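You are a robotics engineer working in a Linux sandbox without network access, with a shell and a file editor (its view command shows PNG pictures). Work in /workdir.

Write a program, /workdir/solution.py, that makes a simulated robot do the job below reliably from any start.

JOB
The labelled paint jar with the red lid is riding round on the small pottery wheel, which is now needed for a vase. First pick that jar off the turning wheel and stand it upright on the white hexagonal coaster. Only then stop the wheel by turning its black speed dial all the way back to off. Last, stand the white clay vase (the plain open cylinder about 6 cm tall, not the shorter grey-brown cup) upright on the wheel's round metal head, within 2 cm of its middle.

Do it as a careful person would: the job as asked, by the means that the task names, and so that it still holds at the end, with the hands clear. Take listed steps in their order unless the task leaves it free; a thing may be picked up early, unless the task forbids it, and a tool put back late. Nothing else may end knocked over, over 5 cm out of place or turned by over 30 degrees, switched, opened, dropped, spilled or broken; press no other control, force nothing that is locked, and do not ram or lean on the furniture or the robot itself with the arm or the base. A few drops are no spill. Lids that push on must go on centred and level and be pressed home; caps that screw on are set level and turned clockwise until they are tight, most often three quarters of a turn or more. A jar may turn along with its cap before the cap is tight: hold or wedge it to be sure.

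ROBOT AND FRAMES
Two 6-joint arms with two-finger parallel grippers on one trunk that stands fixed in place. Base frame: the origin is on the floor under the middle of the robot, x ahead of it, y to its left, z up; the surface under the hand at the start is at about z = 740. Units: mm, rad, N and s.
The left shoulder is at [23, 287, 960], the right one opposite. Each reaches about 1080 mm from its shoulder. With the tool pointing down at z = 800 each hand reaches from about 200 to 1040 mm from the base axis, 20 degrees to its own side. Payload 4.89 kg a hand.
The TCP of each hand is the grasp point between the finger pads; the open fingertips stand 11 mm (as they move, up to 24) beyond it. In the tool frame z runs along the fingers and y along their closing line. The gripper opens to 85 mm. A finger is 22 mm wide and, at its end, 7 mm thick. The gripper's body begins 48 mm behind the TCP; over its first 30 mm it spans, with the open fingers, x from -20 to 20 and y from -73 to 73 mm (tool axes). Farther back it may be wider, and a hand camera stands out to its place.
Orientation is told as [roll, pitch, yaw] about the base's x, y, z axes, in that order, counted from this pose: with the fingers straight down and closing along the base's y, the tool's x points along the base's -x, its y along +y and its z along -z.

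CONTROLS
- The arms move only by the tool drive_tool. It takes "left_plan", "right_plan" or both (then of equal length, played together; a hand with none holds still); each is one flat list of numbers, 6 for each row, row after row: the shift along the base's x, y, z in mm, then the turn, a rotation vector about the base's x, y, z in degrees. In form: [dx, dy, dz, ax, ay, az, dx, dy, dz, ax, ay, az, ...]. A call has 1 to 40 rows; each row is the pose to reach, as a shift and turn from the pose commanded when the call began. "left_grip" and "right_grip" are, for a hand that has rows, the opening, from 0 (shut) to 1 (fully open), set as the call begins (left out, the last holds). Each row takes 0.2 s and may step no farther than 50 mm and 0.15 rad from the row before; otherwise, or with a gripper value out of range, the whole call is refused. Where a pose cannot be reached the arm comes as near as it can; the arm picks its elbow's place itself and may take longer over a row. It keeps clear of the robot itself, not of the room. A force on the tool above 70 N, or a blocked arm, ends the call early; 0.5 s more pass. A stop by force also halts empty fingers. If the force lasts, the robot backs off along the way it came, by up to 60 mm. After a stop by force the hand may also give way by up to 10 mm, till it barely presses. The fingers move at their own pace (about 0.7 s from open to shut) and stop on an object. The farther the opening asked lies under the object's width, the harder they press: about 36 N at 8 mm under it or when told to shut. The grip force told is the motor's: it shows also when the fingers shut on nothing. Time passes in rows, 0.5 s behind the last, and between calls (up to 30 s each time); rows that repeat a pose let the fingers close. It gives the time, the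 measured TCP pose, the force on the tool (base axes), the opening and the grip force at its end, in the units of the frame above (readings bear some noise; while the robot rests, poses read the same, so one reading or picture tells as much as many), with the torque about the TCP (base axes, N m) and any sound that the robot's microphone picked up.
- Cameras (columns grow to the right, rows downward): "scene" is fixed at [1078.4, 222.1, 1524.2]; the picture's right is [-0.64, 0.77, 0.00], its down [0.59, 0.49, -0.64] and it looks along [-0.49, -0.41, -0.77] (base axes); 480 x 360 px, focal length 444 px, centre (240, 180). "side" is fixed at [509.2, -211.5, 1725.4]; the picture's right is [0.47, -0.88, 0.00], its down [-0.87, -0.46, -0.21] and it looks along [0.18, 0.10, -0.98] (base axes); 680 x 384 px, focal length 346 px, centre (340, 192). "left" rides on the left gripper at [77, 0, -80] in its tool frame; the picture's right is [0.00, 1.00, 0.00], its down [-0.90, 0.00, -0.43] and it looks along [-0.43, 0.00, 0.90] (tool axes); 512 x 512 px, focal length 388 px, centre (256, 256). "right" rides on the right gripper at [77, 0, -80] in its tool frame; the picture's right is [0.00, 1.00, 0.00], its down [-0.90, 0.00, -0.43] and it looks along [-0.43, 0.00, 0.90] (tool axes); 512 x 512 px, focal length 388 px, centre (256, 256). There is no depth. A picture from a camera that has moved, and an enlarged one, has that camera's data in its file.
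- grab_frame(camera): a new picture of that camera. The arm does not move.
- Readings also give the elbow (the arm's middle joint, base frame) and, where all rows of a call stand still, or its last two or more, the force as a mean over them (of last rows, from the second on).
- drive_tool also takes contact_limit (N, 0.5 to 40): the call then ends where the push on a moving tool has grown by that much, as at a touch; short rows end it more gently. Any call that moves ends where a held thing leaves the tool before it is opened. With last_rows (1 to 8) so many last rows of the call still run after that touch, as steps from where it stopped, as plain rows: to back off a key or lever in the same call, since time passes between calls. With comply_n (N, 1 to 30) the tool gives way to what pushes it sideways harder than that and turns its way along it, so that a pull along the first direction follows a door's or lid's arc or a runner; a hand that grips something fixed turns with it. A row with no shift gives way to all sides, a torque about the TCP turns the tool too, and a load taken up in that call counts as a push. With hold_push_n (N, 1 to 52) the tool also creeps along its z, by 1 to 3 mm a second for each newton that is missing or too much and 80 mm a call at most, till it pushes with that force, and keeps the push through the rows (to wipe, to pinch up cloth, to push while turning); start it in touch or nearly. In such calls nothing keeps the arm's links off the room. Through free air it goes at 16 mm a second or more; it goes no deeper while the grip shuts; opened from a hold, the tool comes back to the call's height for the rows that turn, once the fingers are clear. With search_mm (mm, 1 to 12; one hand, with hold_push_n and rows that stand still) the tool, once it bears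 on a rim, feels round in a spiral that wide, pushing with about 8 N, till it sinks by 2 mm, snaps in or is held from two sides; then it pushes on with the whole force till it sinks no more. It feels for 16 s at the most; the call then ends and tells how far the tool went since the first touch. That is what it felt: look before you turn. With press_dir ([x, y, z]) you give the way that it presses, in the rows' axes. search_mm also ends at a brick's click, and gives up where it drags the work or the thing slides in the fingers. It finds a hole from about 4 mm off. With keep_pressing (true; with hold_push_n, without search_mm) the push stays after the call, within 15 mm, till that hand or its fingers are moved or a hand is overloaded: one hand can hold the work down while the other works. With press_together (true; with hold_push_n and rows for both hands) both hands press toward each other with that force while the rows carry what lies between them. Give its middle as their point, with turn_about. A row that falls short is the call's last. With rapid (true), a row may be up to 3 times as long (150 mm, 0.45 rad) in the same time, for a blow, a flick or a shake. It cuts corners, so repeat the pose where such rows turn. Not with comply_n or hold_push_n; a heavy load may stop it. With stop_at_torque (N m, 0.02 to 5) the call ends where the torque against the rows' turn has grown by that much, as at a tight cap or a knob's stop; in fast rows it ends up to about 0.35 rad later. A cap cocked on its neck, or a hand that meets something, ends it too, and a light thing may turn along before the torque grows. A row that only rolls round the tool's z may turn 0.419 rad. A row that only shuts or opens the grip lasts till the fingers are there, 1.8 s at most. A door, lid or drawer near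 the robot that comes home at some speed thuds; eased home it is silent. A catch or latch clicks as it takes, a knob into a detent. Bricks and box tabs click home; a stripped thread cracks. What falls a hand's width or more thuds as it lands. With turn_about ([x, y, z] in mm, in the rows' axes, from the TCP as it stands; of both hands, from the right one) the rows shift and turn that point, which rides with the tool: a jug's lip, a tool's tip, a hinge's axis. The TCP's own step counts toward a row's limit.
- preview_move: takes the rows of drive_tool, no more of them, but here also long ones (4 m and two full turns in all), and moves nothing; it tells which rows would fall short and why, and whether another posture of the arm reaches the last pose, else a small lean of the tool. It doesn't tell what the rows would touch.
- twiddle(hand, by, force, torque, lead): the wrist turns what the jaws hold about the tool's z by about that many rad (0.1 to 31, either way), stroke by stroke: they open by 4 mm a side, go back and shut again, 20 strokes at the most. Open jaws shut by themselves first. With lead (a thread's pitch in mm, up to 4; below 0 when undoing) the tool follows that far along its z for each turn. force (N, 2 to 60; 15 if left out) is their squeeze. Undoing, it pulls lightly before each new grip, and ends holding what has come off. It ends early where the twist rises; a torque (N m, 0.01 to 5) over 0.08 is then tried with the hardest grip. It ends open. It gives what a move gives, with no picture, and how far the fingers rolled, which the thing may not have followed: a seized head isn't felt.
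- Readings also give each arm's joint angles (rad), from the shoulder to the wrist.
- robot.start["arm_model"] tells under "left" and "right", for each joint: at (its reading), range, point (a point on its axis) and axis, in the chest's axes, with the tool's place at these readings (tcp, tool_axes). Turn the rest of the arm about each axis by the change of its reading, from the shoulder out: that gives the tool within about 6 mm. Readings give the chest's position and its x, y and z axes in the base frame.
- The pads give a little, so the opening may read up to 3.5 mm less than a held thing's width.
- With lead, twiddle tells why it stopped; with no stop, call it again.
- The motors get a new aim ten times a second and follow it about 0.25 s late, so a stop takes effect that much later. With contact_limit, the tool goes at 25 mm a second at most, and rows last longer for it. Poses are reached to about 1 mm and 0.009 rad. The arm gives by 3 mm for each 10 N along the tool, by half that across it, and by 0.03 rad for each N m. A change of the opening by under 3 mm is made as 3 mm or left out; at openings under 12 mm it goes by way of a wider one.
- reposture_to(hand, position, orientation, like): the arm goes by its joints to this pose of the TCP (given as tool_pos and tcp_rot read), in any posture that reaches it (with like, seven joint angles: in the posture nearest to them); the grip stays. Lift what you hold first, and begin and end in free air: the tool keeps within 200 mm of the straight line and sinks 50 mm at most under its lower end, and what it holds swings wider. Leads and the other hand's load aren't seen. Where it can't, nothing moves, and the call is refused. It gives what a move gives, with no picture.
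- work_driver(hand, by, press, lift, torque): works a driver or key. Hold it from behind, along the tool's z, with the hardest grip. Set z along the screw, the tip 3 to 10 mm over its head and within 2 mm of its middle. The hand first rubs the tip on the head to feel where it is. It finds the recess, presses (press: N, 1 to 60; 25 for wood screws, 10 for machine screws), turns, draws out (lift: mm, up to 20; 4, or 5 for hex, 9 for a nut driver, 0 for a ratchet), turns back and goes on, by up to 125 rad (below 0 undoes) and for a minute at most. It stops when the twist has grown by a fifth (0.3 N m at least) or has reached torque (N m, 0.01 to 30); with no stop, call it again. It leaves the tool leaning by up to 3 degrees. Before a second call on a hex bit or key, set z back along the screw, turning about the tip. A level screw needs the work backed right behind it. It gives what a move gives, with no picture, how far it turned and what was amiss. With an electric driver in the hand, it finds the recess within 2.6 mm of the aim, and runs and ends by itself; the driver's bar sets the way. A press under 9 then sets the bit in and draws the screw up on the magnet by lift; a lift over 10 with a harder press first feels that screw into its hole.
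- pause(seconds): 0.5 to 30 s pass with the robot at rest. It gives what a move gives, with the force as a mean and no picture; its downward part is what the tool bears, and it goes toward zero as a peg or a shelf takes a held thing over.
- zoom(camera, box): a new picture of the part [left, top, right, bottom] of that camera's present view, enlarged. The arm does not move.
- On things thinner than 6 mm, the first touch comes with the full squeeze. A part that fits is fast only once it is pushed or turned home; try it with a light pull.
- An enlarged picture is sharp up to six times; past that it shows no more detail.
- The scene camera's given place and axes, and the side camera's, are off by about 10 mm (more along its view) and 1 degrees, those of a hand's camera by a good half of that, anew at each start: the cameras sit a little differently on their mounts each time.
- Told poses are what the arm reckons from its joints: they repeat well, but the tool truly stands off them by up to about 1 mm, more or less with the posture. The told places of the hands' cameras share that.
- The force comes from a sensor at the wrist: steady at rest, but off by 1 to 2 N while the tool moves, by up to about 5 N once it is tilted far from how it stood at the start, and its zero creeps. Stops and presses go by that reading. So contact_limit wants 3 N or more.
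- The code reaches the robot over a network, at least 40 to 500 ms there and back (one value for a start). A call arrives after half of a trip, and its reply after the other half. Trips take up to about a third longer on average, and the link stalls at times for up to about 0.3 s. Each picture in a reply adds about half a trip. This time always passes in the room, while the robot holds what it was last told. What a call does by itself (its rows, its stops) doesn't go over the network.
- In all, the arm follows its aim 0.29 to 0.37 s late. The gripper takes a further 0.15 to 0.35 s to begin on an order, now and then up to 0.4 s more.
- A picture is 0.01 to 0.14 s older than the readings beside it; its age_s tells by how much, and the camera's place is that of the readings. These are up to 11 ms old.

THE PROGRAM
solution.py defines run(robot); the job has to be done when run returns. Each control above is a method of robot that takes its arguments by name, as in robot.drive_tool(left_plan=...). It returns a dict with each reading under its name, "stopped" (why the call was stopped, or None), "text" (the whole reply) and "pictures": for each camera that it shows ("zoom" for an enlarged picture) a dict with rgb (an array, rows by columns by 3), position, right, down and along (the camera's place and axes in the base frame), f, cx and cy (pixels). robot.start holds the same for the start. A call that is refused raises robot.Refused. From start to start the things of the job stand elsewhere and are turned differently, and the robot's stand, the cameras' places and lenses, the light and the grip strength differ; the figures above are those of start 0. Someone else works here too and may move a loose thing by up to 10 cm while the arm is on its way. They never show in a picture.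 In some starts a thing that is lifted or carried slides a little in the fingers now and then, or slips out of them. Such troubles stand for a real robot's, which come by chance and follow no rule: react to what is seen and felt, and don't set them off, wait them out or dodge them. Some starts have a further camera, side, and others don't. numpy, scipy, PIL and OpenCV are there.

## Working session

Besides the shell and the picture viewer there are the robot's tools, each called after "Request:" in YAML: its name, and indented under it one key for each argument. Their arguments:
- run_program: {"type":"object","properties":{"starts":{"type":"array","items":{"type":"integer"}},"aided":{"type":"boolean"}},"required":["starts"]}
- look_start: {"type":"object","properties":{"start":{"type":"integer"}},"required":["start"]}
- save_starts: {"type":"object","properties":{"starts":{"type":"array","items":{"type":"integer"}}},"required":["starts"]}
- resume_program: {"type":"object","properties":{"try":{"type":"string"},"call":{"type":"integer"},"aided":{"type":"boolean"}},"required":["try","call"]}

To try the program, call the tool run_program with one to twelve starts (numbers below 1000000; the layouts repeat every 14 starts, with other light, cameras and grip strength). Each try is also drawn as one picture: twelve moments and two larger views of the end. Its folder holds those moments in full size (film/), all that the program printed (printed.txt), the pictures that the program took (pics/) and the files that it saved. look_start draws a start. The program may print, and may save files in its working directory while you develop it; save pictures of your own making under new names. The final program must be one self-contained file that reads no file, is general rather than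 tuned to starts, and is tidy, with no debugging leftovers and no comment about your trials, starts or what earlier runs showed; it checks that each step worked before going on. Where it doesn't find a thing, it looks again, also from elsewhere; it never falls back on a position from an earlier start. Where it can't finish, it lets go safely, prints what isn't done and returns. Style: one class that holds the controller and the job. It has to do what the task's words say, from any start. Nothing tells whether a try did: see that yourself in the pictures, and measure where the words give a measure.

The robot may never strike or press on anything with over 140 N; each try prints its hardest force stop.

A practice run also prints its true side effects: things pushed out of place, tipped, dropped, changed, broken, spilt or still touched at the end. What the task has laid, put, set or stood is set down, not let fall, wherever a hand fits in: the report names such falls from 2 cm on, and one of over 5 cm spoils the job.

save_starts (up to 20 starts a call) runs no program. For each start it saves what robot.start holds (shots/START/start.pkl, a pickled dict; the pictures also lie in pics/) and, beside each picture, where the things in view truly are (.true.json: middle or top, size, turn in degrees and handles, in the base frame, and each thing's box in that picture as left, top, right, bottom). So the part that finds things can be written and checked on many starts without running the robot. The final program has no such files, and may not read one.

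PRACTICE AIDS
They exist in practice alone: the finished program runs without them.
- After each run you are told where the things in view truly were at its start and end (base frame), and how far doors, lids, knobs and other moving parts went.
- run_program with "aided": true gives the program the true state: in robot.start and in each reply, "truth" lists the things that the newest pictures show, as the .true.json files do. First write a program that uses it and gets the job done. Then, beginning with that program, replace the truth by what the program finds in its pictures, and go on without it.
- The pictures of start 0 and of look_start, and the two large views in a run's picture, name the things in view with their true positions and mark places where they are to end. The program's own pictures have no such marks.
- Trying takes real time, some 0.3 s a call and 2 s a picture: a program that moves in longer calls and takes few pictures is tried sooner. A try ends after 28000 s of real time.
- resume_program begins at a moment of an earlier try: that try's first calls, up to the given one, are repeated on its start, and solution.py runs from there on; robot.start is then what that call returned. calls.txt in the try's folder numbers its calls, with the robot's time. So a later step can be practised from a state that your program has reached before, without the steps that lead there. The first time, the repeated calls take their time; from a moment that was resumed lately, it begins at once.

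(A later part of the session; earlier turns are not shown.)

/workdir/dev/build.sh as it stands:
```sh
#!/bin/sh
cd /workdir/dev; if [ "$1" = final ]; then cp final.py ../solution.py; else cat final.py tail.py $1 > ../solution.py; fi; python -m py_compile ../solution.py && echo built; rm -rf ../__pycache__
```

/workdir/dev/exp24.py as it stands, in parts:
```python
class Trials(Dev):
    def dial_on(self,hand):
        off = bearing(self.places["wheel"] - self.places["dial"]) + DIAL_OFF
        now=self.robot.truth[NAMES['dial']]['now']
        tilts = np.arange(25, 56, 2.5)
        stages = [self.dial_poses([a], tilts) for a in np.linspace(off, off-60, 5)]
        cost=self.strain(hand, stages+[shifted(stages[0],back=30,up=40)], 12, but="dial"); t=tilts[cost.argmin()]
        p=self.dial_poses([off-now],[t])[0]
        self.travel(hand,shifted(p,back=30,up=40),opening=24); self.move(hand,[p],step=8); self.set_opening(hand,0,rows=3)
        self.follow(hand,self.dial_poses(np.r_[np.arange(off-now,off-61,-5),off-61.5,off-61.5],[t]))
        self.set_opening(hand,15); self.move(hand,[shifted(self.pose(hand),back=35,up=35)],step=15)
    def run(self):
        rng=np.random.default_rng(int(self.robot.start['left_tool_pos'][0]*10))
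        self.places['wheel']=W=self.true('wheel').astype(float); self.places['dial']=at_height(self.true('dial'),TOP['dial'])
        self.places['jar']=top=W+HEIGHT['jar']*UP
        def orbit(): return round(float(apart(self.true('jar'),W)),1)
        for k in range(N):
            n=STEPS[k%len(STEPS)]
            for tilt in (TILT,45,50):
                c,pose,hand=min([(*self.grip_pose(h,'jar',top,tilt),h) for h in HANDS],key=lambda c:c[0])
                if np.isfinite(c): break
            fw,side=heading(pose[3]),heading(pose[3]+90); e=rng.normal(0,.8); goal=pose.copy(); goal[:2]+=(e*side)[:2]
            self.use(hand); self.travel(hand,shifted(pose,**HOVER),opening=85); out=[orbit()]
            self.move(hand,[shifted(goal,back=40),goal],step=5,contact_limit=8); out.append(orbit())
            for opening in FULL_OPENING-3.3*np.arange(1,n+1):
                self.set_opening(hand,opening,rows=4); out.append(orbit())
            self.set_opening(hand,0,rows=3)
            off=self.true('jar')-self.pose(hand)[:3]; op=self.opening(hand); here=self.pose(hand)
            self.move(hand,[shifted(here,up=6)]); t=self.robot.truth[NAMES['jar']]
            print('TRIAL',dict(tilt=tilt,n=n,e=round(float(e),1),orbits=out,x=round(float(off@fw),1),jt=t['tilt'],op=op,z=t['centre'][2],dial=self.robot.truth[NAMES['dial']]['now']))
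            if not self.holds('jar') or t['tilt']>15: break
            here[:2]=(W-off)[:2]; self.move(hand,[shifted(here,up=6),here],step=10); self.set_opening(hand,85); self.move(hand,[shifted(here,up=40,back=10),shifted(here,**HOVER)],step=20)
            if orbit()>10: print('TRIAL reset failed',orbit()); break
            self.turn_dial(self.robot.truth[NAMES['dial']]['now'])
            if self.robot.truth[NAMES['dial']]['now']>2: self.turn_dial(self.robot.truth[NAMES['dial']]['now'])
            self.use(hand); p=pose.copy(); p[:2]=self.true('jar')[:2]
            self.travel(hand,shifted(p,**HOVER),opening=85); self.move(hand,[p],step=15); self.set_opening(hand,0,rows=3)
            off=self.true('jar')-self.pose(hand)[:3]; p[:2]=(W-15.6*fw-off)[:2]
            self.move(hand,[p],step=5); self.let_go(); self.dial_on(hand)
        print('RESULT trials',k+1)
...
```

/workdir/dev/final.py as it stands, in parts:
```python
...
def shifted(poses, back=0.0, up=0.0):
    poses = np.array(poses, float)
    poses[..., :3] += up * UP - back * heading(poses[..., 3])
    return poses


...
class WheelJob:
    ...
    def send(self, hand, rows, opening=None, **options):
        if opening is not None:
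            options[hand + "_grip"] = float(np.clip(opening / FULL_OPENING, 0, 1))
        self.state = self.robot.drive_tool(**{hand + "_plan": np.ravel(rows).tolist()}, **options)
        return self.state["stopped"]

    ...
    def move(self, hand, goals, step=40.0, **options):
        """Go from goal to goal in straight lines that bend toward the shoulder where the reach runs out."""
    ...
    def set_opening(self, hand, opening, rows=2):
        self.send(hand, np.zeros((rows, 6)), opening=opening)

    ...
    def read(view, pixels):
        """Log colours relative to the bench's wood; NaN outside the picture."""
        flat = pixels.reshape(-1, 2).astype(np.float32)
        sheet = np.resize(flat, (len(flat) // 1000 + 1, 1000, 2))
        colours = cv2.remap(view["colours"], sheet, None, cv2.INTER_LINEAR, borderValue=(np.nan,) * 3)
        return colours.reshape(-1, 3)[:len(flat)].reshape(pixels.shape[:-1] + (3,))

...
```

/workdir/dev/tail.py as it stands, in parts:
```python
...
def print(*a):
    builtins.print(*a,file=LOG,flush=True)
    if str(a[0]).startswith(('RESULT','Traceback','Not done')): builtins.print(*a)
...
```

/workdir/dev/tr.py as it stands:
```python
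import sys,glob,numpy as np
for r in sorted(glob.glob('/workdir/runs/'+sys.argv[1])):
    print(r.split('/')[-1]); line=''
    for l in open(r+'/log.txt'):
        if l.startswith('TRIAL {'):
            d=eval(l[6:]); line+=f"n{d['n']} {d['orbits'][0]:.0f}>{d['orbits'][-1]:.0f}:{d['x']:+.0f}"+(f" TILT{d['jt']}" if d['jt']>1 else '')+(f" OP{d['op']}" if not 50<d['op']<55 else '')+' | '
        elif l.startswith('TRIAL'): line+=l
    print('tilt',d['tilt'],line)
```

Request:
run_program:
  starts: [18,19,20,16,25,26]
  aided: true

```text
start 18: the program ran to its end; ended at 1346 s after 449 calls; force stops 0; side effects: none; picture: runs/016_start18/film.png
truly, at the start (base frame, mm): red paint jar middle [986.0, -73.0, 872.0], turned 49.0 degrees; hexagonal clay coaster middle [761.0, 221.0, 743.0], turned -162.0 degrees; wheel speed dial middle [902.0, -11.0, 794.0], turned to 60.0 degrees (shut 0.0, open 120.0); dry clay vase middle [703.0, 82.0, 771.0], turned -149.0 degrees; top of the wheel head top [976.0, -85.0, 842.0], turned 59.0 degrees; round clay coaster middle [583.0, -266.0, 743.0], turned -135.0 degrees; lump of soft clay middle [498.0, -379.0, 766.0]; unpainted clay star middle [723.0, -264.0, 752.0], turned -135.0 degrees; ware board middle [742.0, -170.0, 744.0], turned -135.0 degrees; damp clay bowl middle [772.0, -206.0, 762.0], turned -135.0 degrees; damp clay tile middle [762.0, -90.0, 752.0], turned -135.0 degrees; canvas board middle [513.0, -400.0, 746.0], turned -135.0 degrees; clay roller middle [555.0, -442.0, 765.0], turned -135.0 degrees; damp clay cup middle [831.0, -145.0, 774.0], turned -135.0 degrees
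truly, at the end (base frame, mm): red paint jar middle [961.0, -89.0, 872.0], turned 7.0 degrees; hexagonal clay coaster middle [761.0, 221.0, 743.0], turned -162.0 degrees; wheel speed dial middle [901.0, -11.0, 794.0], turned to 59.8 degrees (shut 0.0, open 120.0); dry clay vase middle [703.0, 82.0, 771.0], turned -149.0 degrees; top of the wheel head top [976.0, -85.0, 842.0], turned 155.0 degrees; mini pottery wheel middle [955.0, -64.0, 787.0], turned -135.0 degrees; wheel head middle [976.0, -85.0, 838.0], turned to 255529.5 degrees (shut 0.0, open 180.0); red paint jar lid middle [961.0, -89.0, 899.0], turned 7.0 degrees; kitchen scale tare button middle [968.0, 142.0, 759.0], slid to -0.0 (shut 0.0, open 2.0); damp clay tile middle [762.0, -90.0, 752.0], turned -135.0 degrees; damp clay cup middle [831.0, -145.0, 774.0], turned -135.0 degrees; kitchen scale middle [1068.0, 120.0, 749.0], turned -135.0 degrees; ware board middle [742.0, -170.0, 744.0], turned -135.0 degrees; damp clay bowl middle [772.0, -206.0, 762.0], turned -135.0 degrees; water sprayer trigger middle [944.0, -286.0, 920.0], turned to -0.0 degrees (shut 0.0, open 20.0); unpainted clay star middle [723.0, -264.0, 752.0], turned -135.0 degrees
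truly, parts that move: wheel speed dial turns from 0 (shut) to 120 (open) degrees: 60 at the start, -0 to 61.8 on the way, 59.8 at the end; wheel head turns from 0 (shut) to 180 (open) degrees: 5734.7 at the start, 5734.7 to 255530 on the way, 255530 at the end; water sprayer trigger turns from 0 (shut) to 20 (open) degrees: -0 at the start, -0 to -0 on the way, -0 at the end; kitchen scale tare button slides from 0 (shut) to 2 (open) mm: -0 at the start, -0 to -0 on the way, -0 at the end
RESULT trials 16

start 19: the program ran to its end; ended at 1143 s after 417 calls; force stops 0; side effects: none; picture: runs/016_start19/film.png
truly, at the start (base frame, mm): red paint jar middle [742.0, 593.0, 872.0], turned 123.0 degrees; hexagonal clay coaster middle [370.0, 382.0, 743.0], turned 152.0 degrees; wheel speed dial middle [645.0, 580.0, 794.0], turned to 60.0 degrees (shut 0.0, open 120.0); dry clay vase middle [319.0, 619.0, 771.0], turned -59.0 degrees; top of the wheel head top [750.0, 580.0, 842.0], turned 133.0 degrees; lump of soft clay middle [620.0, 34.0, 766.0]; canvas board middle [645.0, 30.0, 746.0], turned -90.0 degrees; clay roller middle [705.0, 30.0, 765.0], turned -90.0 degrees; round clay coaster middle [600.0, 175.0, 743.0], turned -90.0 degrees; damp clay tile middle [603.0, 425.0, 752.0], turned -90.0 degrees; red paint jar lid middle [742.0, 593.0, 899.0], turned 123.0 degrees; wooden modelling spatula middle [815.0, 33.0, 742.0], turned 0.0 degrees; water bowl middle [825.0, 135.0, 768.0], turned -90.0 degrees; kitchen scale tare button middle [584.0, 735.0, 759.0], slid to -0.0 (shut 0.0, open 2.0); care card middle [815.0, -60.0, 740.0], its own corners [[749.0, -94.0, 740.0], [876.0, -103.0, 740.0], [881.0, -27.0, 740.0],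 [754.0, -18.0, 740.0]], 100% lying open; unpainted clay star middle [698.0, 274.0, 752.0], turned -90.0 degrees
truly, at the end (base frame, mm): red paint jar middle [743.0, 594.0, 872.0], turned 143.0 degrees; hexagonal clay coaster middle [370.0, 382.0, 743.0], turned 152.0 degrees; wheel speed dial middle [644.0, 579.0, 794.0], turned to 59.8 degrees (shut 0.0, open 120.0); dry clay vase middle [319.0, 619.0, 771.0], turned -59.0 degrees; top of the wheel head top [749.0, 579.0, 842.0], turned 78.0 degrees; mini pottery wheel middle [720.0, 579.0, 787.0], turned -90.0 degrees; wheel head middle [749.0, 579.0, 838.0], turned to 215087.4 degrees (shut 0.0, open 180.0); red paint jar lid middle [743.0, 594.0, 899.0], turned 143.0 degrees; kitchen scale tare button middle [584.0, 735.0, 759.0], slid to -0.0 (shut 0.0, open 2.0); damp clay tile middle [603.0, 425.0, 752.0], turned -90.0 degrees; damp clay cup middle [690.0, 435.0, 774.0], turned -90.0 degrees; kitchen scale middle [670.0, 790.0, 749.0], turned -90.0 degrees; ware board middle [645.0, 355.0, 744.0], turned -90.0 degrees; damp clay bowl middle [692.0, 350.0, 762.0], turned -90.0 degrees; water sprayer trigger middle [869.0, 415.0, 920.0], turned to -0.0 degrees (shut 0.0, open 20.0); unpainted clay star middle [698.0, 274.0, 752.0], turned -90.0 degrees
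truly, parts that move: wheel speed dial turns from 0 (shut) to 120 (open) degrees: 60 at the start, -0 to 62.4 on the way, 59.8 at the end; kitchen scale tare button slides from 0 (shut) to 2 (open) mm: -0 at the start, -0 to -0 on the way, -0 at the end; wheel head turns from 0 (shut) to 180 (open) degrees: 4867.1 at the start, 4867.1 to 215087 on the way, 215087 at the end; water sprayer trigger turns from 0 (shut) to 20 (open) degrees: -0 at the start, -0 to -0 on the way, -0 at the end
RESULT trials 16

start 20: the program ran to its end; ended at 232 s after 83 calls; force stops 0; side effects: red paint tipped; picture: runs/016_start20/film.png
truly, at the start (base frame, mm): red paint jar middle [689.0, 641.0, 872.0], turned 138.0 degrees; hexagonal clay coaster middle [377.0, 395.0, 743.0], turned -98.0 degrees; wheel speed dial middle [595.0, 630.0, 794.0], turned to 60.0 degrees (shut 0.0, open 120.0); dry clay vase middle [499.0, 606.0, 771.0], turned -168.0 degrees; top of the wheel head top [700.0, 630.0, 842.0], turned 148.0 degrees; red paint jar lid middle [689.0, 641.0, 899.0], turned 138.0 degrees; damp clay tile middle [553.0, 475.0, 752.0], turned -90.0 degrees; wheel head middle [700.0, 630.0, 838.0], turned to 2757.5 degrees (shut 0.0, open 180.0); damp clay cup middle [640.0, 485.0, 774.0], turned -90.0 degrees; mini pottery wheel middle [671.0, 630.0, 787.0], turned -90.0 degrees; ware board middle [595.0, 405.0, 744.0], turned -90.0 degrees; lump of soft clay middle [570.0, 84.0, 766.0]; damp clay bowl middle [642.0, 400.0, 762.0], turned -90.0 degrees; kitchen scale tare button middle [534.0, 785.0, 759.0], slid to -0.0 (shut 0.0, open 2.0); canvas board middle [595.0, 80.0, 746.0], turned -90.0 degrees; clay roller middle [655.0, 80.0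, 765.0], turned -90.0 degrees
truly, at the end (base frame, mm): red paint jar middle [628.0, 844.0, 785.0], turned 53.0 degrees; hexagonal clay coaster middle [377.0, 395.0, 743.0], turned -98.0 degrees; wheel speed dial middle [595.0, 630.0, 794.0], turned to 60.0 degrees (shut 0.0, open 120.0); dry clay vase middle [499.0, 606.0, 771.0], turned -168.0 degrees; top of the wheel head top [700.0, 630.0, 842.0], turned 76.0 degrees; wheel head middle [700.0, 630.0, 838.0], turned to 49485.9 degrees (shut 0.0, open 180.0); mini pottery wheel middle [670.0, 630.0, 787.0], turned -90.0 degrees; damp clay cup middle [640.0, 485.0, 774.0], turned -90.0 degrees; water sprayer trigger middle [819.0, 465.0, 920.0], turned to -0.0 degrees (shut 0.0, open 20.0); mini pottery wheel cord middle [874.0, 613.0, 757.0]; water sprayer middle [850.0, 465.0, 852.0], turned 0.0 degrees; mini pottery wheel plug middle [943.0, 590.0, 852.0], turned -90.0 degrees; grinding disc middle [812.0, 803.0, 746.0], turned -90.0 degrees; damp clay tile middle [553.0, 475.0, 752.0], turned -90.0 degrees; kitchen scale tare button middle [534.0, 785.0, 759.0], slid to -0.0 (shut 0.0, open 2.0); kitchen scale middle [620.0, 840.0, 749.0], turned -90.0 degrees
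truly, parts that move: wheel speed dial turns from 0 (shut) to 120 (open) degrees: 60 at the start, -0 to 61.4 on the way, 60 at the end; wheel head turns from 0 (shut) to 180 (open) degrees: 2757.5 at the start, 2757.5 to 49485.9 on the way, 49485.9 at the end; kitchen scale tare button slides from 0 (shut) to 2 (open) mm: -0 at the start, -0 to -0 on the way, -0 at the end; water sprayer trigger turns from 0 (shut) to 20 (open) degrees: -0 at the start, -0 to -0 on the way, -0 at the end
RESULT trials 4

start 16: the program ran to its end; ended at 1221 s after 417 calls; force stops 0; side effects: none; picture: runs/016_start16/film.png
truly, at the start (base frame, mm): red paint jar middle [685.0, 582.0, 872.0], turned 174.0 degrees; hexagonal clay coaster middle [324.0, 312.0, 743.0], turned -161.0 degrees; wheel speed dial middle [595.0, 580.0, 794.0], turned to 60.0 degrees (shut 0.0, open 120.0); dry clay vase middle [489.0, 608.0, 771.0], turned -36.0 degrees; top of the wheel head top [700.0, 580.0, 842.0], turned -176.0 degrees; lump of soft clay middle [570.0, 34.0, 766.0]; red paint jar lid middle [685.0, 582.0, 899.0], turned 174.0 degrees; canvas board middle [595.0, 30.0, 746.0], turned -90.0 degrees; round clay coaster middle [550.0, 175.0, 743.0], turned -90.0 degrees; clay roller middle [655.0, 30.0, 765.0], turned -90.0 degrees; wheel head middle [700.0, 580.0, 838.0], turned to 2793.5 degrees (shut 0.0, open 180.0); damp clay tile middle [553.0, 425.0, 752.0], turned -90.0 degrees; kitchen scale tare button middle [534.0, 735.0, 759.0], slid to -0.0 (shut 0.0, open 2.0); mini pottery wheel middle [671.0, 580.0, 787.0], turned -90.0 degrees; damp clay cup middle [640.0, 435.0, 774.0], turned -90.0 degrees; unpainted clay star middle [648.0,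 274.0, 752.0], turned -90.0 degrees
truly, at the end (base frame, mm): red paint jar middle [703.0, 566.0, 872.0], turned -139.0 degrees; hexagonal clay coaster middle [324.0, 312.0, 743.0], turned -161.0 degrees; wheel speed dial middle [593.0, 578.0, 794.0], turned to 60.0 degrees (shut 0.0, open 120.0); dry clay vase middle [489.0, 608.0, 771.0], turned -36.0 degrees; top of the wheel head top [698.0, 579.0, 842.0], turned -171.0 degrees; mini pottery wheel middle [668.0, 579.0, 787.0], turned -89.0 degrees; wheel head middle [698.0, 579.0, 838.0], turned to 229238.2 degrees (shut 0.0, open 180.0); red paint jar lid middle [703.0, 566.0, 899.0], turned -139.0 degrees; kitchen scale tare button middle [534.0, 735.0, 759.0], slid to -0.0 (shut 0.0, open 2.0); damp clay tile middle [553.0, 425.0, 752.0], turned -90.0 degrees; damp clay cup middle [640.0, 435.0, 774.0], turned -90.0 degrees; kitchen scale middle [620.0, 790.0, 749.0], turned -90.0 degrees; ware board middle [595.0, 355.0, 744.0], turned -90.0 degrees; damp clay bowl middle [642.0, 350.0, 762.0], turned -90.0 degrees; water sprayer trigger middle [819.0, 415.0, 920.0], turned to -0.0 degrees (shut 0.0, open 20.0); unpainted clay star middle [648.0, 274.0, 752.0], turned -90.0 degrees
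truly, parts that move: wheel speed dial turns from 0 (shut) to 120 (open) degrees: 60 at the start, 0 to 62.7 on the way, 60 at the end; wheel head turns from 0 (shut) to 180 (open) degrees: 2793.5 at the start, 2793.5 to 229238 on the way, 229238 at the end; kitchen scale tare button slides from 0 (shut) to 2 (open) mm: -0 at the start, -0 to -0 on the way, -0 at the end; water sprayer trigger turns from 0 (shut) to 20 (open) degrees: -0 at the start, -0 to -0 on the way, -0 at the end
RESULT trials 16

start 25: the program ran to its end; ended at 1006 s after 313 calls; force stops 0; side effects: red paint tipped; red paint was dropped, not set down; picture: runs/016_start25/film.png
truly, at the start (base frame, mm): red paint jar middle [991.0, -79.0, 872.0], turned 21.0 degrees; hexagonal clay coaster middle [508.0, -68.0, 743.0], turned -90.0 degrees; wheel speed dial middle [902.0, -10.0, 794.0], turned to 60.0 degrees (shut 0.0, open 120.0); dry clay vase middle [617.0, 164.0, 771.0], turned 90.0 degrees; top of the wheel head top [976.0, -85.0, 842.0], turned 31.0 degrees; round clay coaster middle [583.0, -265.0, 743.0], turned -135.0 degrees; unpainted clay star middle [723.0, -264.0, 752.0], turned -135.0 degrees; lump of soft clay middle [498.0, -378.0, 766.0]; damp clay bowl middle [772.0, -206.0, 762.0], turned -135.0 degrees; ware board middle [742.0, -170.0, 744.0], turned -135.0 degrees; clay roller middle [555.0, -442.0, 765.0], turned -135.0 degrees; canvas board middle [513.0, -399.0, 746.0], turned -135.0 degrees; water bowl middle [714.0, -452.0, 768.0], turned -135.0 degrees; water sprayer trigger middle [944.0, -286.0, 920.0], turned to -0.0 degrees (shut 0.0, open 20.0); damp clay tile middle [762.0, -90.0, 752.0], turned -135.0 degrees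; damp clay cup middle [831.0, -144.0, 774.0], turned -135.0 degrees
truly, at the end (base frame, mm): red paint jar middle [951.0, 94.0, 778.0], turned -26.0 degrees; hexagonal clay coaster middle [508.0, -68.0, 743.0], turned -90.0 degrees; wheel speed dial middle [902.0, -10.0, 794.0], turned to 60.0 degrees (shut 0.0, open 120.0); dry clay vase middle [617.0, 164.0, 771.0], turned 90.0 degrees; top of the wheel head top [976.0, -85.0, 842.0], turned -155.0 degrees; wheel head middle [976.0, -85.0, 838.0], turned to 193660.2 degrees (shut 0.0, open 180.0); mini pottery wheel middle [955.0, -64.0, 787.0], turned -135.0 degrees; damp clay cup middle [831.0, -144.0, 774.0], turned -135.0 degrees; water sprayer trigger middle [944.0, -286.0, 920.0], turned to -0.0 degrees (shut 0.0, open 20.0); mini pottery wheel cord middle [1087.0, -219.0, 757.0]; red paint jar lid middle [967.0, 114.0, 785.0], turned -26.0 degrees; water sprayer middle [965.0, -307.0, 852.0], turned -45.0 degrees; mini pottery wheel plug middle [1119.0, -285.0, 852.0], turned -135.0 degrees; grinding disc middle [1177.0, -41.0, 746.0], turned -135.0 degrees; damp clay tile middle [762.0, -90.0, 752.0], turned -135.0 degrees; kitchen scale tare button middle [968.0, 142.0, 759.0], slid to -0.0 (shut 0.0, open 2.0)
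truly, parts that move: wheel speed dial turns from 0 (shut) to 120 (open) degrees: 60 at the start, 0 to 62.3 on the way, 60 at the end; water sprayer trigger turns from 0 (shut) to 20 (open) degrees: -0 at the start, -0 to -0 on the way, -0 at the end; wheel head turns from 0 (shut) to 180 (open) degrees: 5608.7 at the start, 5608.7 to 193660 on the way, 193660 at the end; kitchen scale tare button slides from 0 (shut) to 2 (open) mm: -0 at the start, -0 to -0 on the way, -0 at the end
RESULT trials 12

start 26: the program ran to its end; ended at 1335 s after 449 calls; force stops 0; side effects: none; picture: runs/016_start26/film.png
truly, at the start (base frame, mm): red paint jar middle [966.0, -73.0, 872.0], turned 132.0 degrees; hexagonal clay coaster middle [668.0, 124.0, 743.0], turned 154.0 degrees; wheel speed dial middle [902.0, -11.0, 794.0], turned to 60.0 degrees (shut 0.0, open 120.0); dry clay vase middle [886.0, 214.0, 771.0], turned 98.0 degrees; top of the wheel head top [976.0, -85.0, 842.0], turned 142.0 degrees; damp clay bowl middle [772.0, -206.0, 762.0], turned -135.0 degrees; unpainted clay star middle [723.0, -264.0, 752.0], turned -135.0 degrees; ware board middle [742.0, -170.0, 744.0], turned -135.0 degrees; water sprayer trigger middle [944.0, -286.0, 920.0], turned to -0.0 degrees (shut 0.0, open 20.0); round clay coaster middle [583.0, -266.0, 743.0], turned -135.0 degrees; damp clay cup middle [831.0, -145.0, 774.0], turned -135.0 degrees; damp clay tile middle [762.0, -90.0, 752.0], turned -135.0 degrees; red paint jar lid middle [966.0, -73.0, 899.0], turned 132.0 degrees; water jug middle [856.0, -368.0, 812.0], turned 115.0 degrees; lump of soft clay middle [498.0, -379.0, 766.0]; wheel head middle [976.0, -85.0, 838.0], turned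 to 2797.1 degrees (shut 0.0, open 180.0)
truly, at the end (base frame, mm): red paint jar middle [960.0, -83.0, 872.0], turned 29.0 degrees; hexagonal clay coaster middle [668.0, 124.0, 743.0], turned 154.0 degrees; wheel speed dial middle [901.0, -11.0, 794.0], turned to 59.8 degrees (shut 0.0, open 120.0); dry clay vase middle [886.0, 214.0, 771.0], turned 98.0 degrees; top of the wheel head top [976.0, -85.0, 842.0], turned 171.0 degrees; mini pottery wheel middle [955.0, -64.0, 787.0], turned -135.0 degrees; red paint jar lid middle [960.0, -83.0, 899.0], turned 29.0 degrees; wheel head middle [976.0, -85.0, 838.0], turned to 253386.4 degrees (shut 0.0, open 180.0); kitchen scale tare button middle [968.0, 142.0, 759.0], slid to -0.0 (shut 0.0, open 2.0); damp clay tile middle [762.0, -90.0, 752.0], turned -135.0 degrees; damp clay cup middle [831.0, -145.0, 774.0], turned -135.0 degrees; kitchen scale middle [1068.0, 120.0, 749.0], turned -135.0 degrees; ware board middle [742.0, -170.0, 744.0], turned -135.0 degrees; damp clay bowl middle [772.0, -206.0, 762.0], turned -135.0 degrees; water sprayer trigger middle [944.0, -286.0, 920.0], turned to -0.0 degrees (shut 0.0, open 20.0); unpainted clay star middle [723.0, -264.0, 752.0], turned -135.0 degrees
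truly, parts that move: wheel speed dial turns from 0 (shut) to 120 (open) degrees: 60 at the start, -0 to 61.4 on the way, 59.8 at the end; water sprayer trigger turns from 0 (shut) to 20 (open) degrees: -0 at the start, -0 to -0 on the way, -0 at the end; wheel head turns from 0 (shut) to 180 (open) degrees: 2797.1 at the start, 2797.1 to 253386 on the way, 253386 at the end; kitchen scale tare button slides from 0 (shut) to 2 (open) mm: -0 at the start, -0 to -0 on the way, -0 at the end
RESULT trials 16
```

```bash
cd /workdir; python dev/tr.py '016*'; grep -h TRIAL runs/016_start18/log.txt | head -5
```

```text
016_start16
tilt 42.5 n0 15>15:-13 | n0 15>15:+17 | n0 14>14:-15 | n0 15>15:-8 | n0 15>15:-13 | n0 14>14:+15 | n0 16>14:+15 | n0 17>15:+7 | n0 16>14:-3 | n0 16>15:-14 | n0 16>15:-15 | n0 14>14:+7 | n0 13>14:+11 | n0 13>15:+8 | n0 11>14:+11 | n0 11>13:+9 | 
016_start18
tilt 42.5 n0 16>15:+12 | n0 16>15:+15 | n0 16>16:+18 | n0 15>15:-10 | n0 15>14:+13 | n0 16>15:+16 | n0 16>15:-13 | n0 16>16:+8 | n0 16>16:+11 | n0 16>15:+11 | n0 16>16:+18 | n0 17>15:+15 | n0 17>15:+16 | n0 16>14:+15 | n0 16>16:-13 | n0 16>15:+16 | 
016_start19
tilt 42.5 n0 16>14:+16 | n0 16>13:-12 | n0 16>14:-5 | n0 16>14:+15 | n0 16>14:+5 | n0 15>15:+15 | n0 15>14:+16 | n0 16>14:-15 | n0 15>15:-9 | n0 16>16:+10 | n0 16>14:-12 | n0 16>15:-15 | n0 16>16:-16 | n0 16>18:+19 | n0 15>14:-4 | n0 15>16:+9 | 
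016_start20
tilt 42.5 n0 16>15:+18 | n0 16>15:+17 | n0 15>15:+15 | n0 17>21:+43 TILT93 OP0.0 | 
016_start25
tilt 42.5 n0 16>15:-15 | n0 16>15:+10 | n0 16>16:+10 | n0 16>14:+16 | n0 16>15:-9 | n0 16>12:+5 | n0 16>15:+19 | n0 16>15:-14 | n0 15>15:+6 | n0 16>14:+6 | n0 16>15:+16 | n0 16>18:+14 TILT74 OP0.0 | 
016_start26
tilt 42.5 n0 16>14:-2 | n0 17>15:+6 | n0 15>14:+14 | n0 16>15:-2 | n0 16>13:-2 | n0 15>15:-13 | n0 16>15:+15 | n0 14>14:+15 | n0 15>15:-9 | n0 16>14:+4 | n0 15>15:+15 | n0 15>16:-14 | n0 16>15:-0 | n0 15>14:-13 | n0 15>15:-1 | n0 15>16:+19 | 
TRIAL {'tilt': 42.5, 'n': 0, 'e': -0.4, 'orbits': [16.1, 14.8], 'x': 11.9, 'jt': 0, 'op': 52.4, 'z': 878.0, 'dial': 60.0}
TRIAL {'tilt': 42.5, 'n': 0, 'e': 0.1, 'orbits': [16.2, 15.3], 'x': 14.9, 'jt': 0, 'op': 53.2, 'z': 878.0, 'dial': 60.0}
TRIAL {'tilt': 42.5, 'n': 0, 'e': -0.4, 'orbits': [16.0, 16.1], 'x': 18.5, 'jt': 0, 'op': 52.4, 'z': 877.0, 'dial': 60.0}
TRIAL {'tilt': 42.5, 'n': 0, 'e': -0.4, 'orbits': [15.0, 15.1], 'x': -9.7, 'jt': 1, 'op': 52.0, 'z': 877.0, 'dial': 60.0}
TRIAL {'tilt': 42.5, 'n': 0, 'e': 0.8, 'orbits': [15.2, 14.2], 'x': 12.8, 'jt': 0, 'op': 53.6, 'z': 877.0, 'dial': 60.0}
```

```bash
cd /workdir; python - <<'EOF'
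import glob,numpy as np
rows=[]
for r in sorted(glob.glob('runs/016*')):
    for l in open(r+'/log.txt'):
        if l.startswith('TRIAL {'):
            d=eval(l[6:]); rows.append((d['e'],d['orbits'][0],d['orbits'][1],d['x'],r[-2:]))
rows.sort()
print(' | '.join(f"{e:+.1f} {a:.1f}>{b:.1f} {x:+.0f} s{s}" for e,a,b,x,s in rows))
EOF
grep -B6 -A1 "jt': 93" runs/016_start20/log.txt | cut -c1-220;  grep -B7 -A1 "jt': 74" runs/016_start25/log.txt | cut -c1-220
```

```text
-2.2 10.8>13.0 +9 s16 | -1.8 15.8>14.3 +16 s19 | -1.6 16.0>11.7 +5 s25 | -1.5 15.5>15.0 +15 s26 | -1.4 15.8>14.3 +15 s18 | -1.4 17.1>20.6 +43 s20 | -1.0 15.2>14.9 -9 s26 | -0.9 15.2>15.6 +19 s26 | -0.9 16.4>13.9 -3 s16 | -0.9 16.5>18.4 +19 s19 | -0.8 15.3>15.2 -13 s26 | -0.8 15.8>15.3 +16 s18 | -0.8 16.0>15.6 +10 s19 | -0.7 13.4>14.2 +11 s16 | -0.7 16.0>14.1 -15 s19 | -0.7 16.1>14.9 +17 s20 | -0.6 15.0>14.9 +17 s16 | -0.5 11.2>13.9 +11 s16 | -0.5 14.1>14.3 +15 s16 | -0.5 16.1>14.3 +6 s25 | -0.5 16.1>14.9 -13 s18 | -0.5 16.3>13.9 +16 s25 | -0.4 13.2>14.9 +8 s16 | -0.4 15.0>15.1 -10 s18 | -0.4 15.3>15.0 +15 s20 | -0.4 16.0>16.1 +18 s18 | -0.4 16.1>14.8 +12 s18 | -0.4 16.1>14.8 +18 s20 | -0.3 15.3>15.1 +15 s19 | -0.3 15.6>14.9 +16 s25 | -0.3 16.1>15.5 -13 s18 | -0.3 16.2>14.1 -2 s26 | -0.2 16.3>18.4 +14 s25 | -0.2 16.4>14.3 +15 s16 | -0.2 16.4>15.1 -0 s26 | -0.1 15.3>14.2 +16 s19 | -0.1 15.3>14.3 -4 s19 | -0.1 15.5>15.6 +8 s18 | -0.1 16.0>15.0 +16 s18 | -0.1 16.1>15.0 -2 s26 | -0.1 16.3>15.7 +18 s18 | -0.0 15.0>15.6 -14 s26 | -0.0 15.3>14.3 +14 s26 | +0.0 15.3>14.9 -1 s26 | +0.0 15.3>15.3 +15 s26 | -0.0 15.7>14.1 +5 s19 | +0.1 15.6>14.8 -9 s25 | +0.1 16.2>15.3 +15 s18 | +0.2 14.3>14.3 -15 s16 | +0.2 15.0>15.0 -9 s19 | +0.2 15.3>14.9 +6 s25 | +0.3 15.8>14.9 +19 s25 | +0.3 16.4>15.2 -15 s19 | +0.3 16.5>15.7 +11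 s18 | +0.3 17.0>15.3 +16 s18 | +0.4 15.0>15.5 +9 s19 | +0.4 15.6>14.3 +4 s26 | +0.4 15.8>14.0 -12 s19 | +0.4 16.0>14.3 +15 s19 | +0.4 16.6>15.3 +7 s16 | +0.4 17.0>15.0 +6 s26 | +0.5 15.0>13.5 -13 s26 | +0.5 15.2>14.9 -8 s16 | +0.5 15.8>15.3 -14 s25 | +0.5 16.3>15.7 -16 s19 | +0.5 16.6>15.3 +15 s18 | +0.6 15.1>15.3 -13 s16 | +0.6 16.1>15.3 +10 s25 | +0.8 15.2>14.2 +13 s18 | +0.9 15.3>14.9 -13 s16 | +0.9 16.3>15.6 +10 s25 | +1.0 14.1>14.1 +7 s16 | +1.1 15.5>14.9 +11 s18 | +1.1 15.7>15.0 -15 s16 | +1.2 14.4>14.0 +15 s26 | +1.2 15.6>15.0 -14 s16 | +1.2 16.3>13.5 -5 s19 | +1.3 15.5>13.3 -12 s19 | +1.3 15.7>15.2 -15 s25 | +1.5 15.6>13.0 -2 s26
  #80 t=221.3 l rows=13 {'left_grip': 1.0} -> [665.2 611.  948.6  29.8  42.6] F [1.2 0.3 0.8] T [-0.03, 0.23, 0.08] open 84.9 0.0  
  #81 t=227.6 l rows=27 {'contact_limit': 8} -> [700.9 628.2 878.2  29.9  42.5] F [ 0.4 -0.3  0.5] T [0.04, 0.1, 0.09] open 84.9 0.4  
      TRUTH orbit 20.6
  #82 t=230.0 l rows=3 {'left_grip': 0.0} -> [700.8 628.1 878.4  29.6  42.6] F [ 0.8 -0.2  0.3] T [0.02, 0.13, 0.09] open 0.0 29.2  
      TRUTH red paint jar [628. 844. 785.] tilt 93 now None
  #83 t=231.5 l rows=3 {} -> [700.9 628.1 884.5  29.6  42.6] F [0.9 0.2 0.3] T [0.03, 0.13, 0.04] open 0.0 29.6  
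TRIAL {'tilt': 42.5, 'n': 0, 'e': -1.4, 'orbits': [17.1, 20.6], 'x': 43.4, 'jt': 93, 'op': 0.0, 'z': 785.0, 'dial': 60.0}
RESULT trials 4
  #309 t=991.6 r rows=6 {} -> [860.8  32.4 853.7 -46.8  52.6] F [-1.9 -0.2  1.2] T [0.04, -0.17, 0.21] open 14.8 0.0  
  #310 t=995.8 r rows=16 {'right_grip': 1.0} -> [937.1 -93.  948.5  12.   42.4] F [-1.2 -0.1  0.9] T [-0.01, -0.11, 0.05] open 85.1 0.1  
  #311 t=1001.9 r rows=26 {'contact_limit': 8} -> [976.  -85.8 878.6  12.   42.4] F [-1.1 -0.3  0.7] T [0.04, -0.14, 0.08] open 85.1 0.1  
      TRUTH orbit 18.4
  #312 t=1004.5 r rows=3 {'right_grip': 0.0} -> [975.8 -85.7 878.1  12.2  42.4] F [-0.3 -0.5  0.3] T [0.04, -0.08, 0.1] open 0.0 21.6  
      TRUTH red paint jar [951.  94. 778.] tilt 74 now None
  #313 t=1006.0 r rows=3 {} -> [975.8 -85.7 883.9  12.2  42.4] F [-0.2 -0.6  0.2] T [0.05, -0.08, 0.09] open 0.0 21.3  
TRIAL {'tilt': 42.5, 'n': 0, 'e': -0.2, 'orbits': [16.3, 18.4], 'x': 13.7, 'jt': 74, 'op': 0.0, 'z': 778.0, 'dial': 60.0}
RESULT trials 12
```

```bash
cd /workdir; python - <<'EOF'
s=open('dev/exp24.py').read()
a=s.index("            self.move(hand,[shifted(goal,back=40),goal],step=5"); b=s.index("            self.set_opening(hand,0,rows=3)\n            off=")
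s=s[:a]+'''            for opening,far in ((85,44),(79,42)):
                self.move(hand,[shifted(goal,back=far)],step=10); self.set_opening(hand,opening)
                for _ in range(2):
                    self.send(hand,np.outer(np.linspace(0,1,41)[1:],np.r_[(far-18)/2*fw,0,0,0])); out.append(orbit())
                if orbit()>19: break
            self.send(hand,np.outer(np.linspace(0,1,19)[1:],np.r_[18*fw,0,0,0])); out.append(orbit())
'''+s[b:]
s=s.replace("e=rng.normal(0,.8)","e=rng.normal(0,1.3)").replace("W-15.6*fw-off","W-18*fw-off").replace("N=16","N=12")
open('dev/exp25.py','w').write(s)
EOF
dev/build.sh exp25.py
```

```text
built
```

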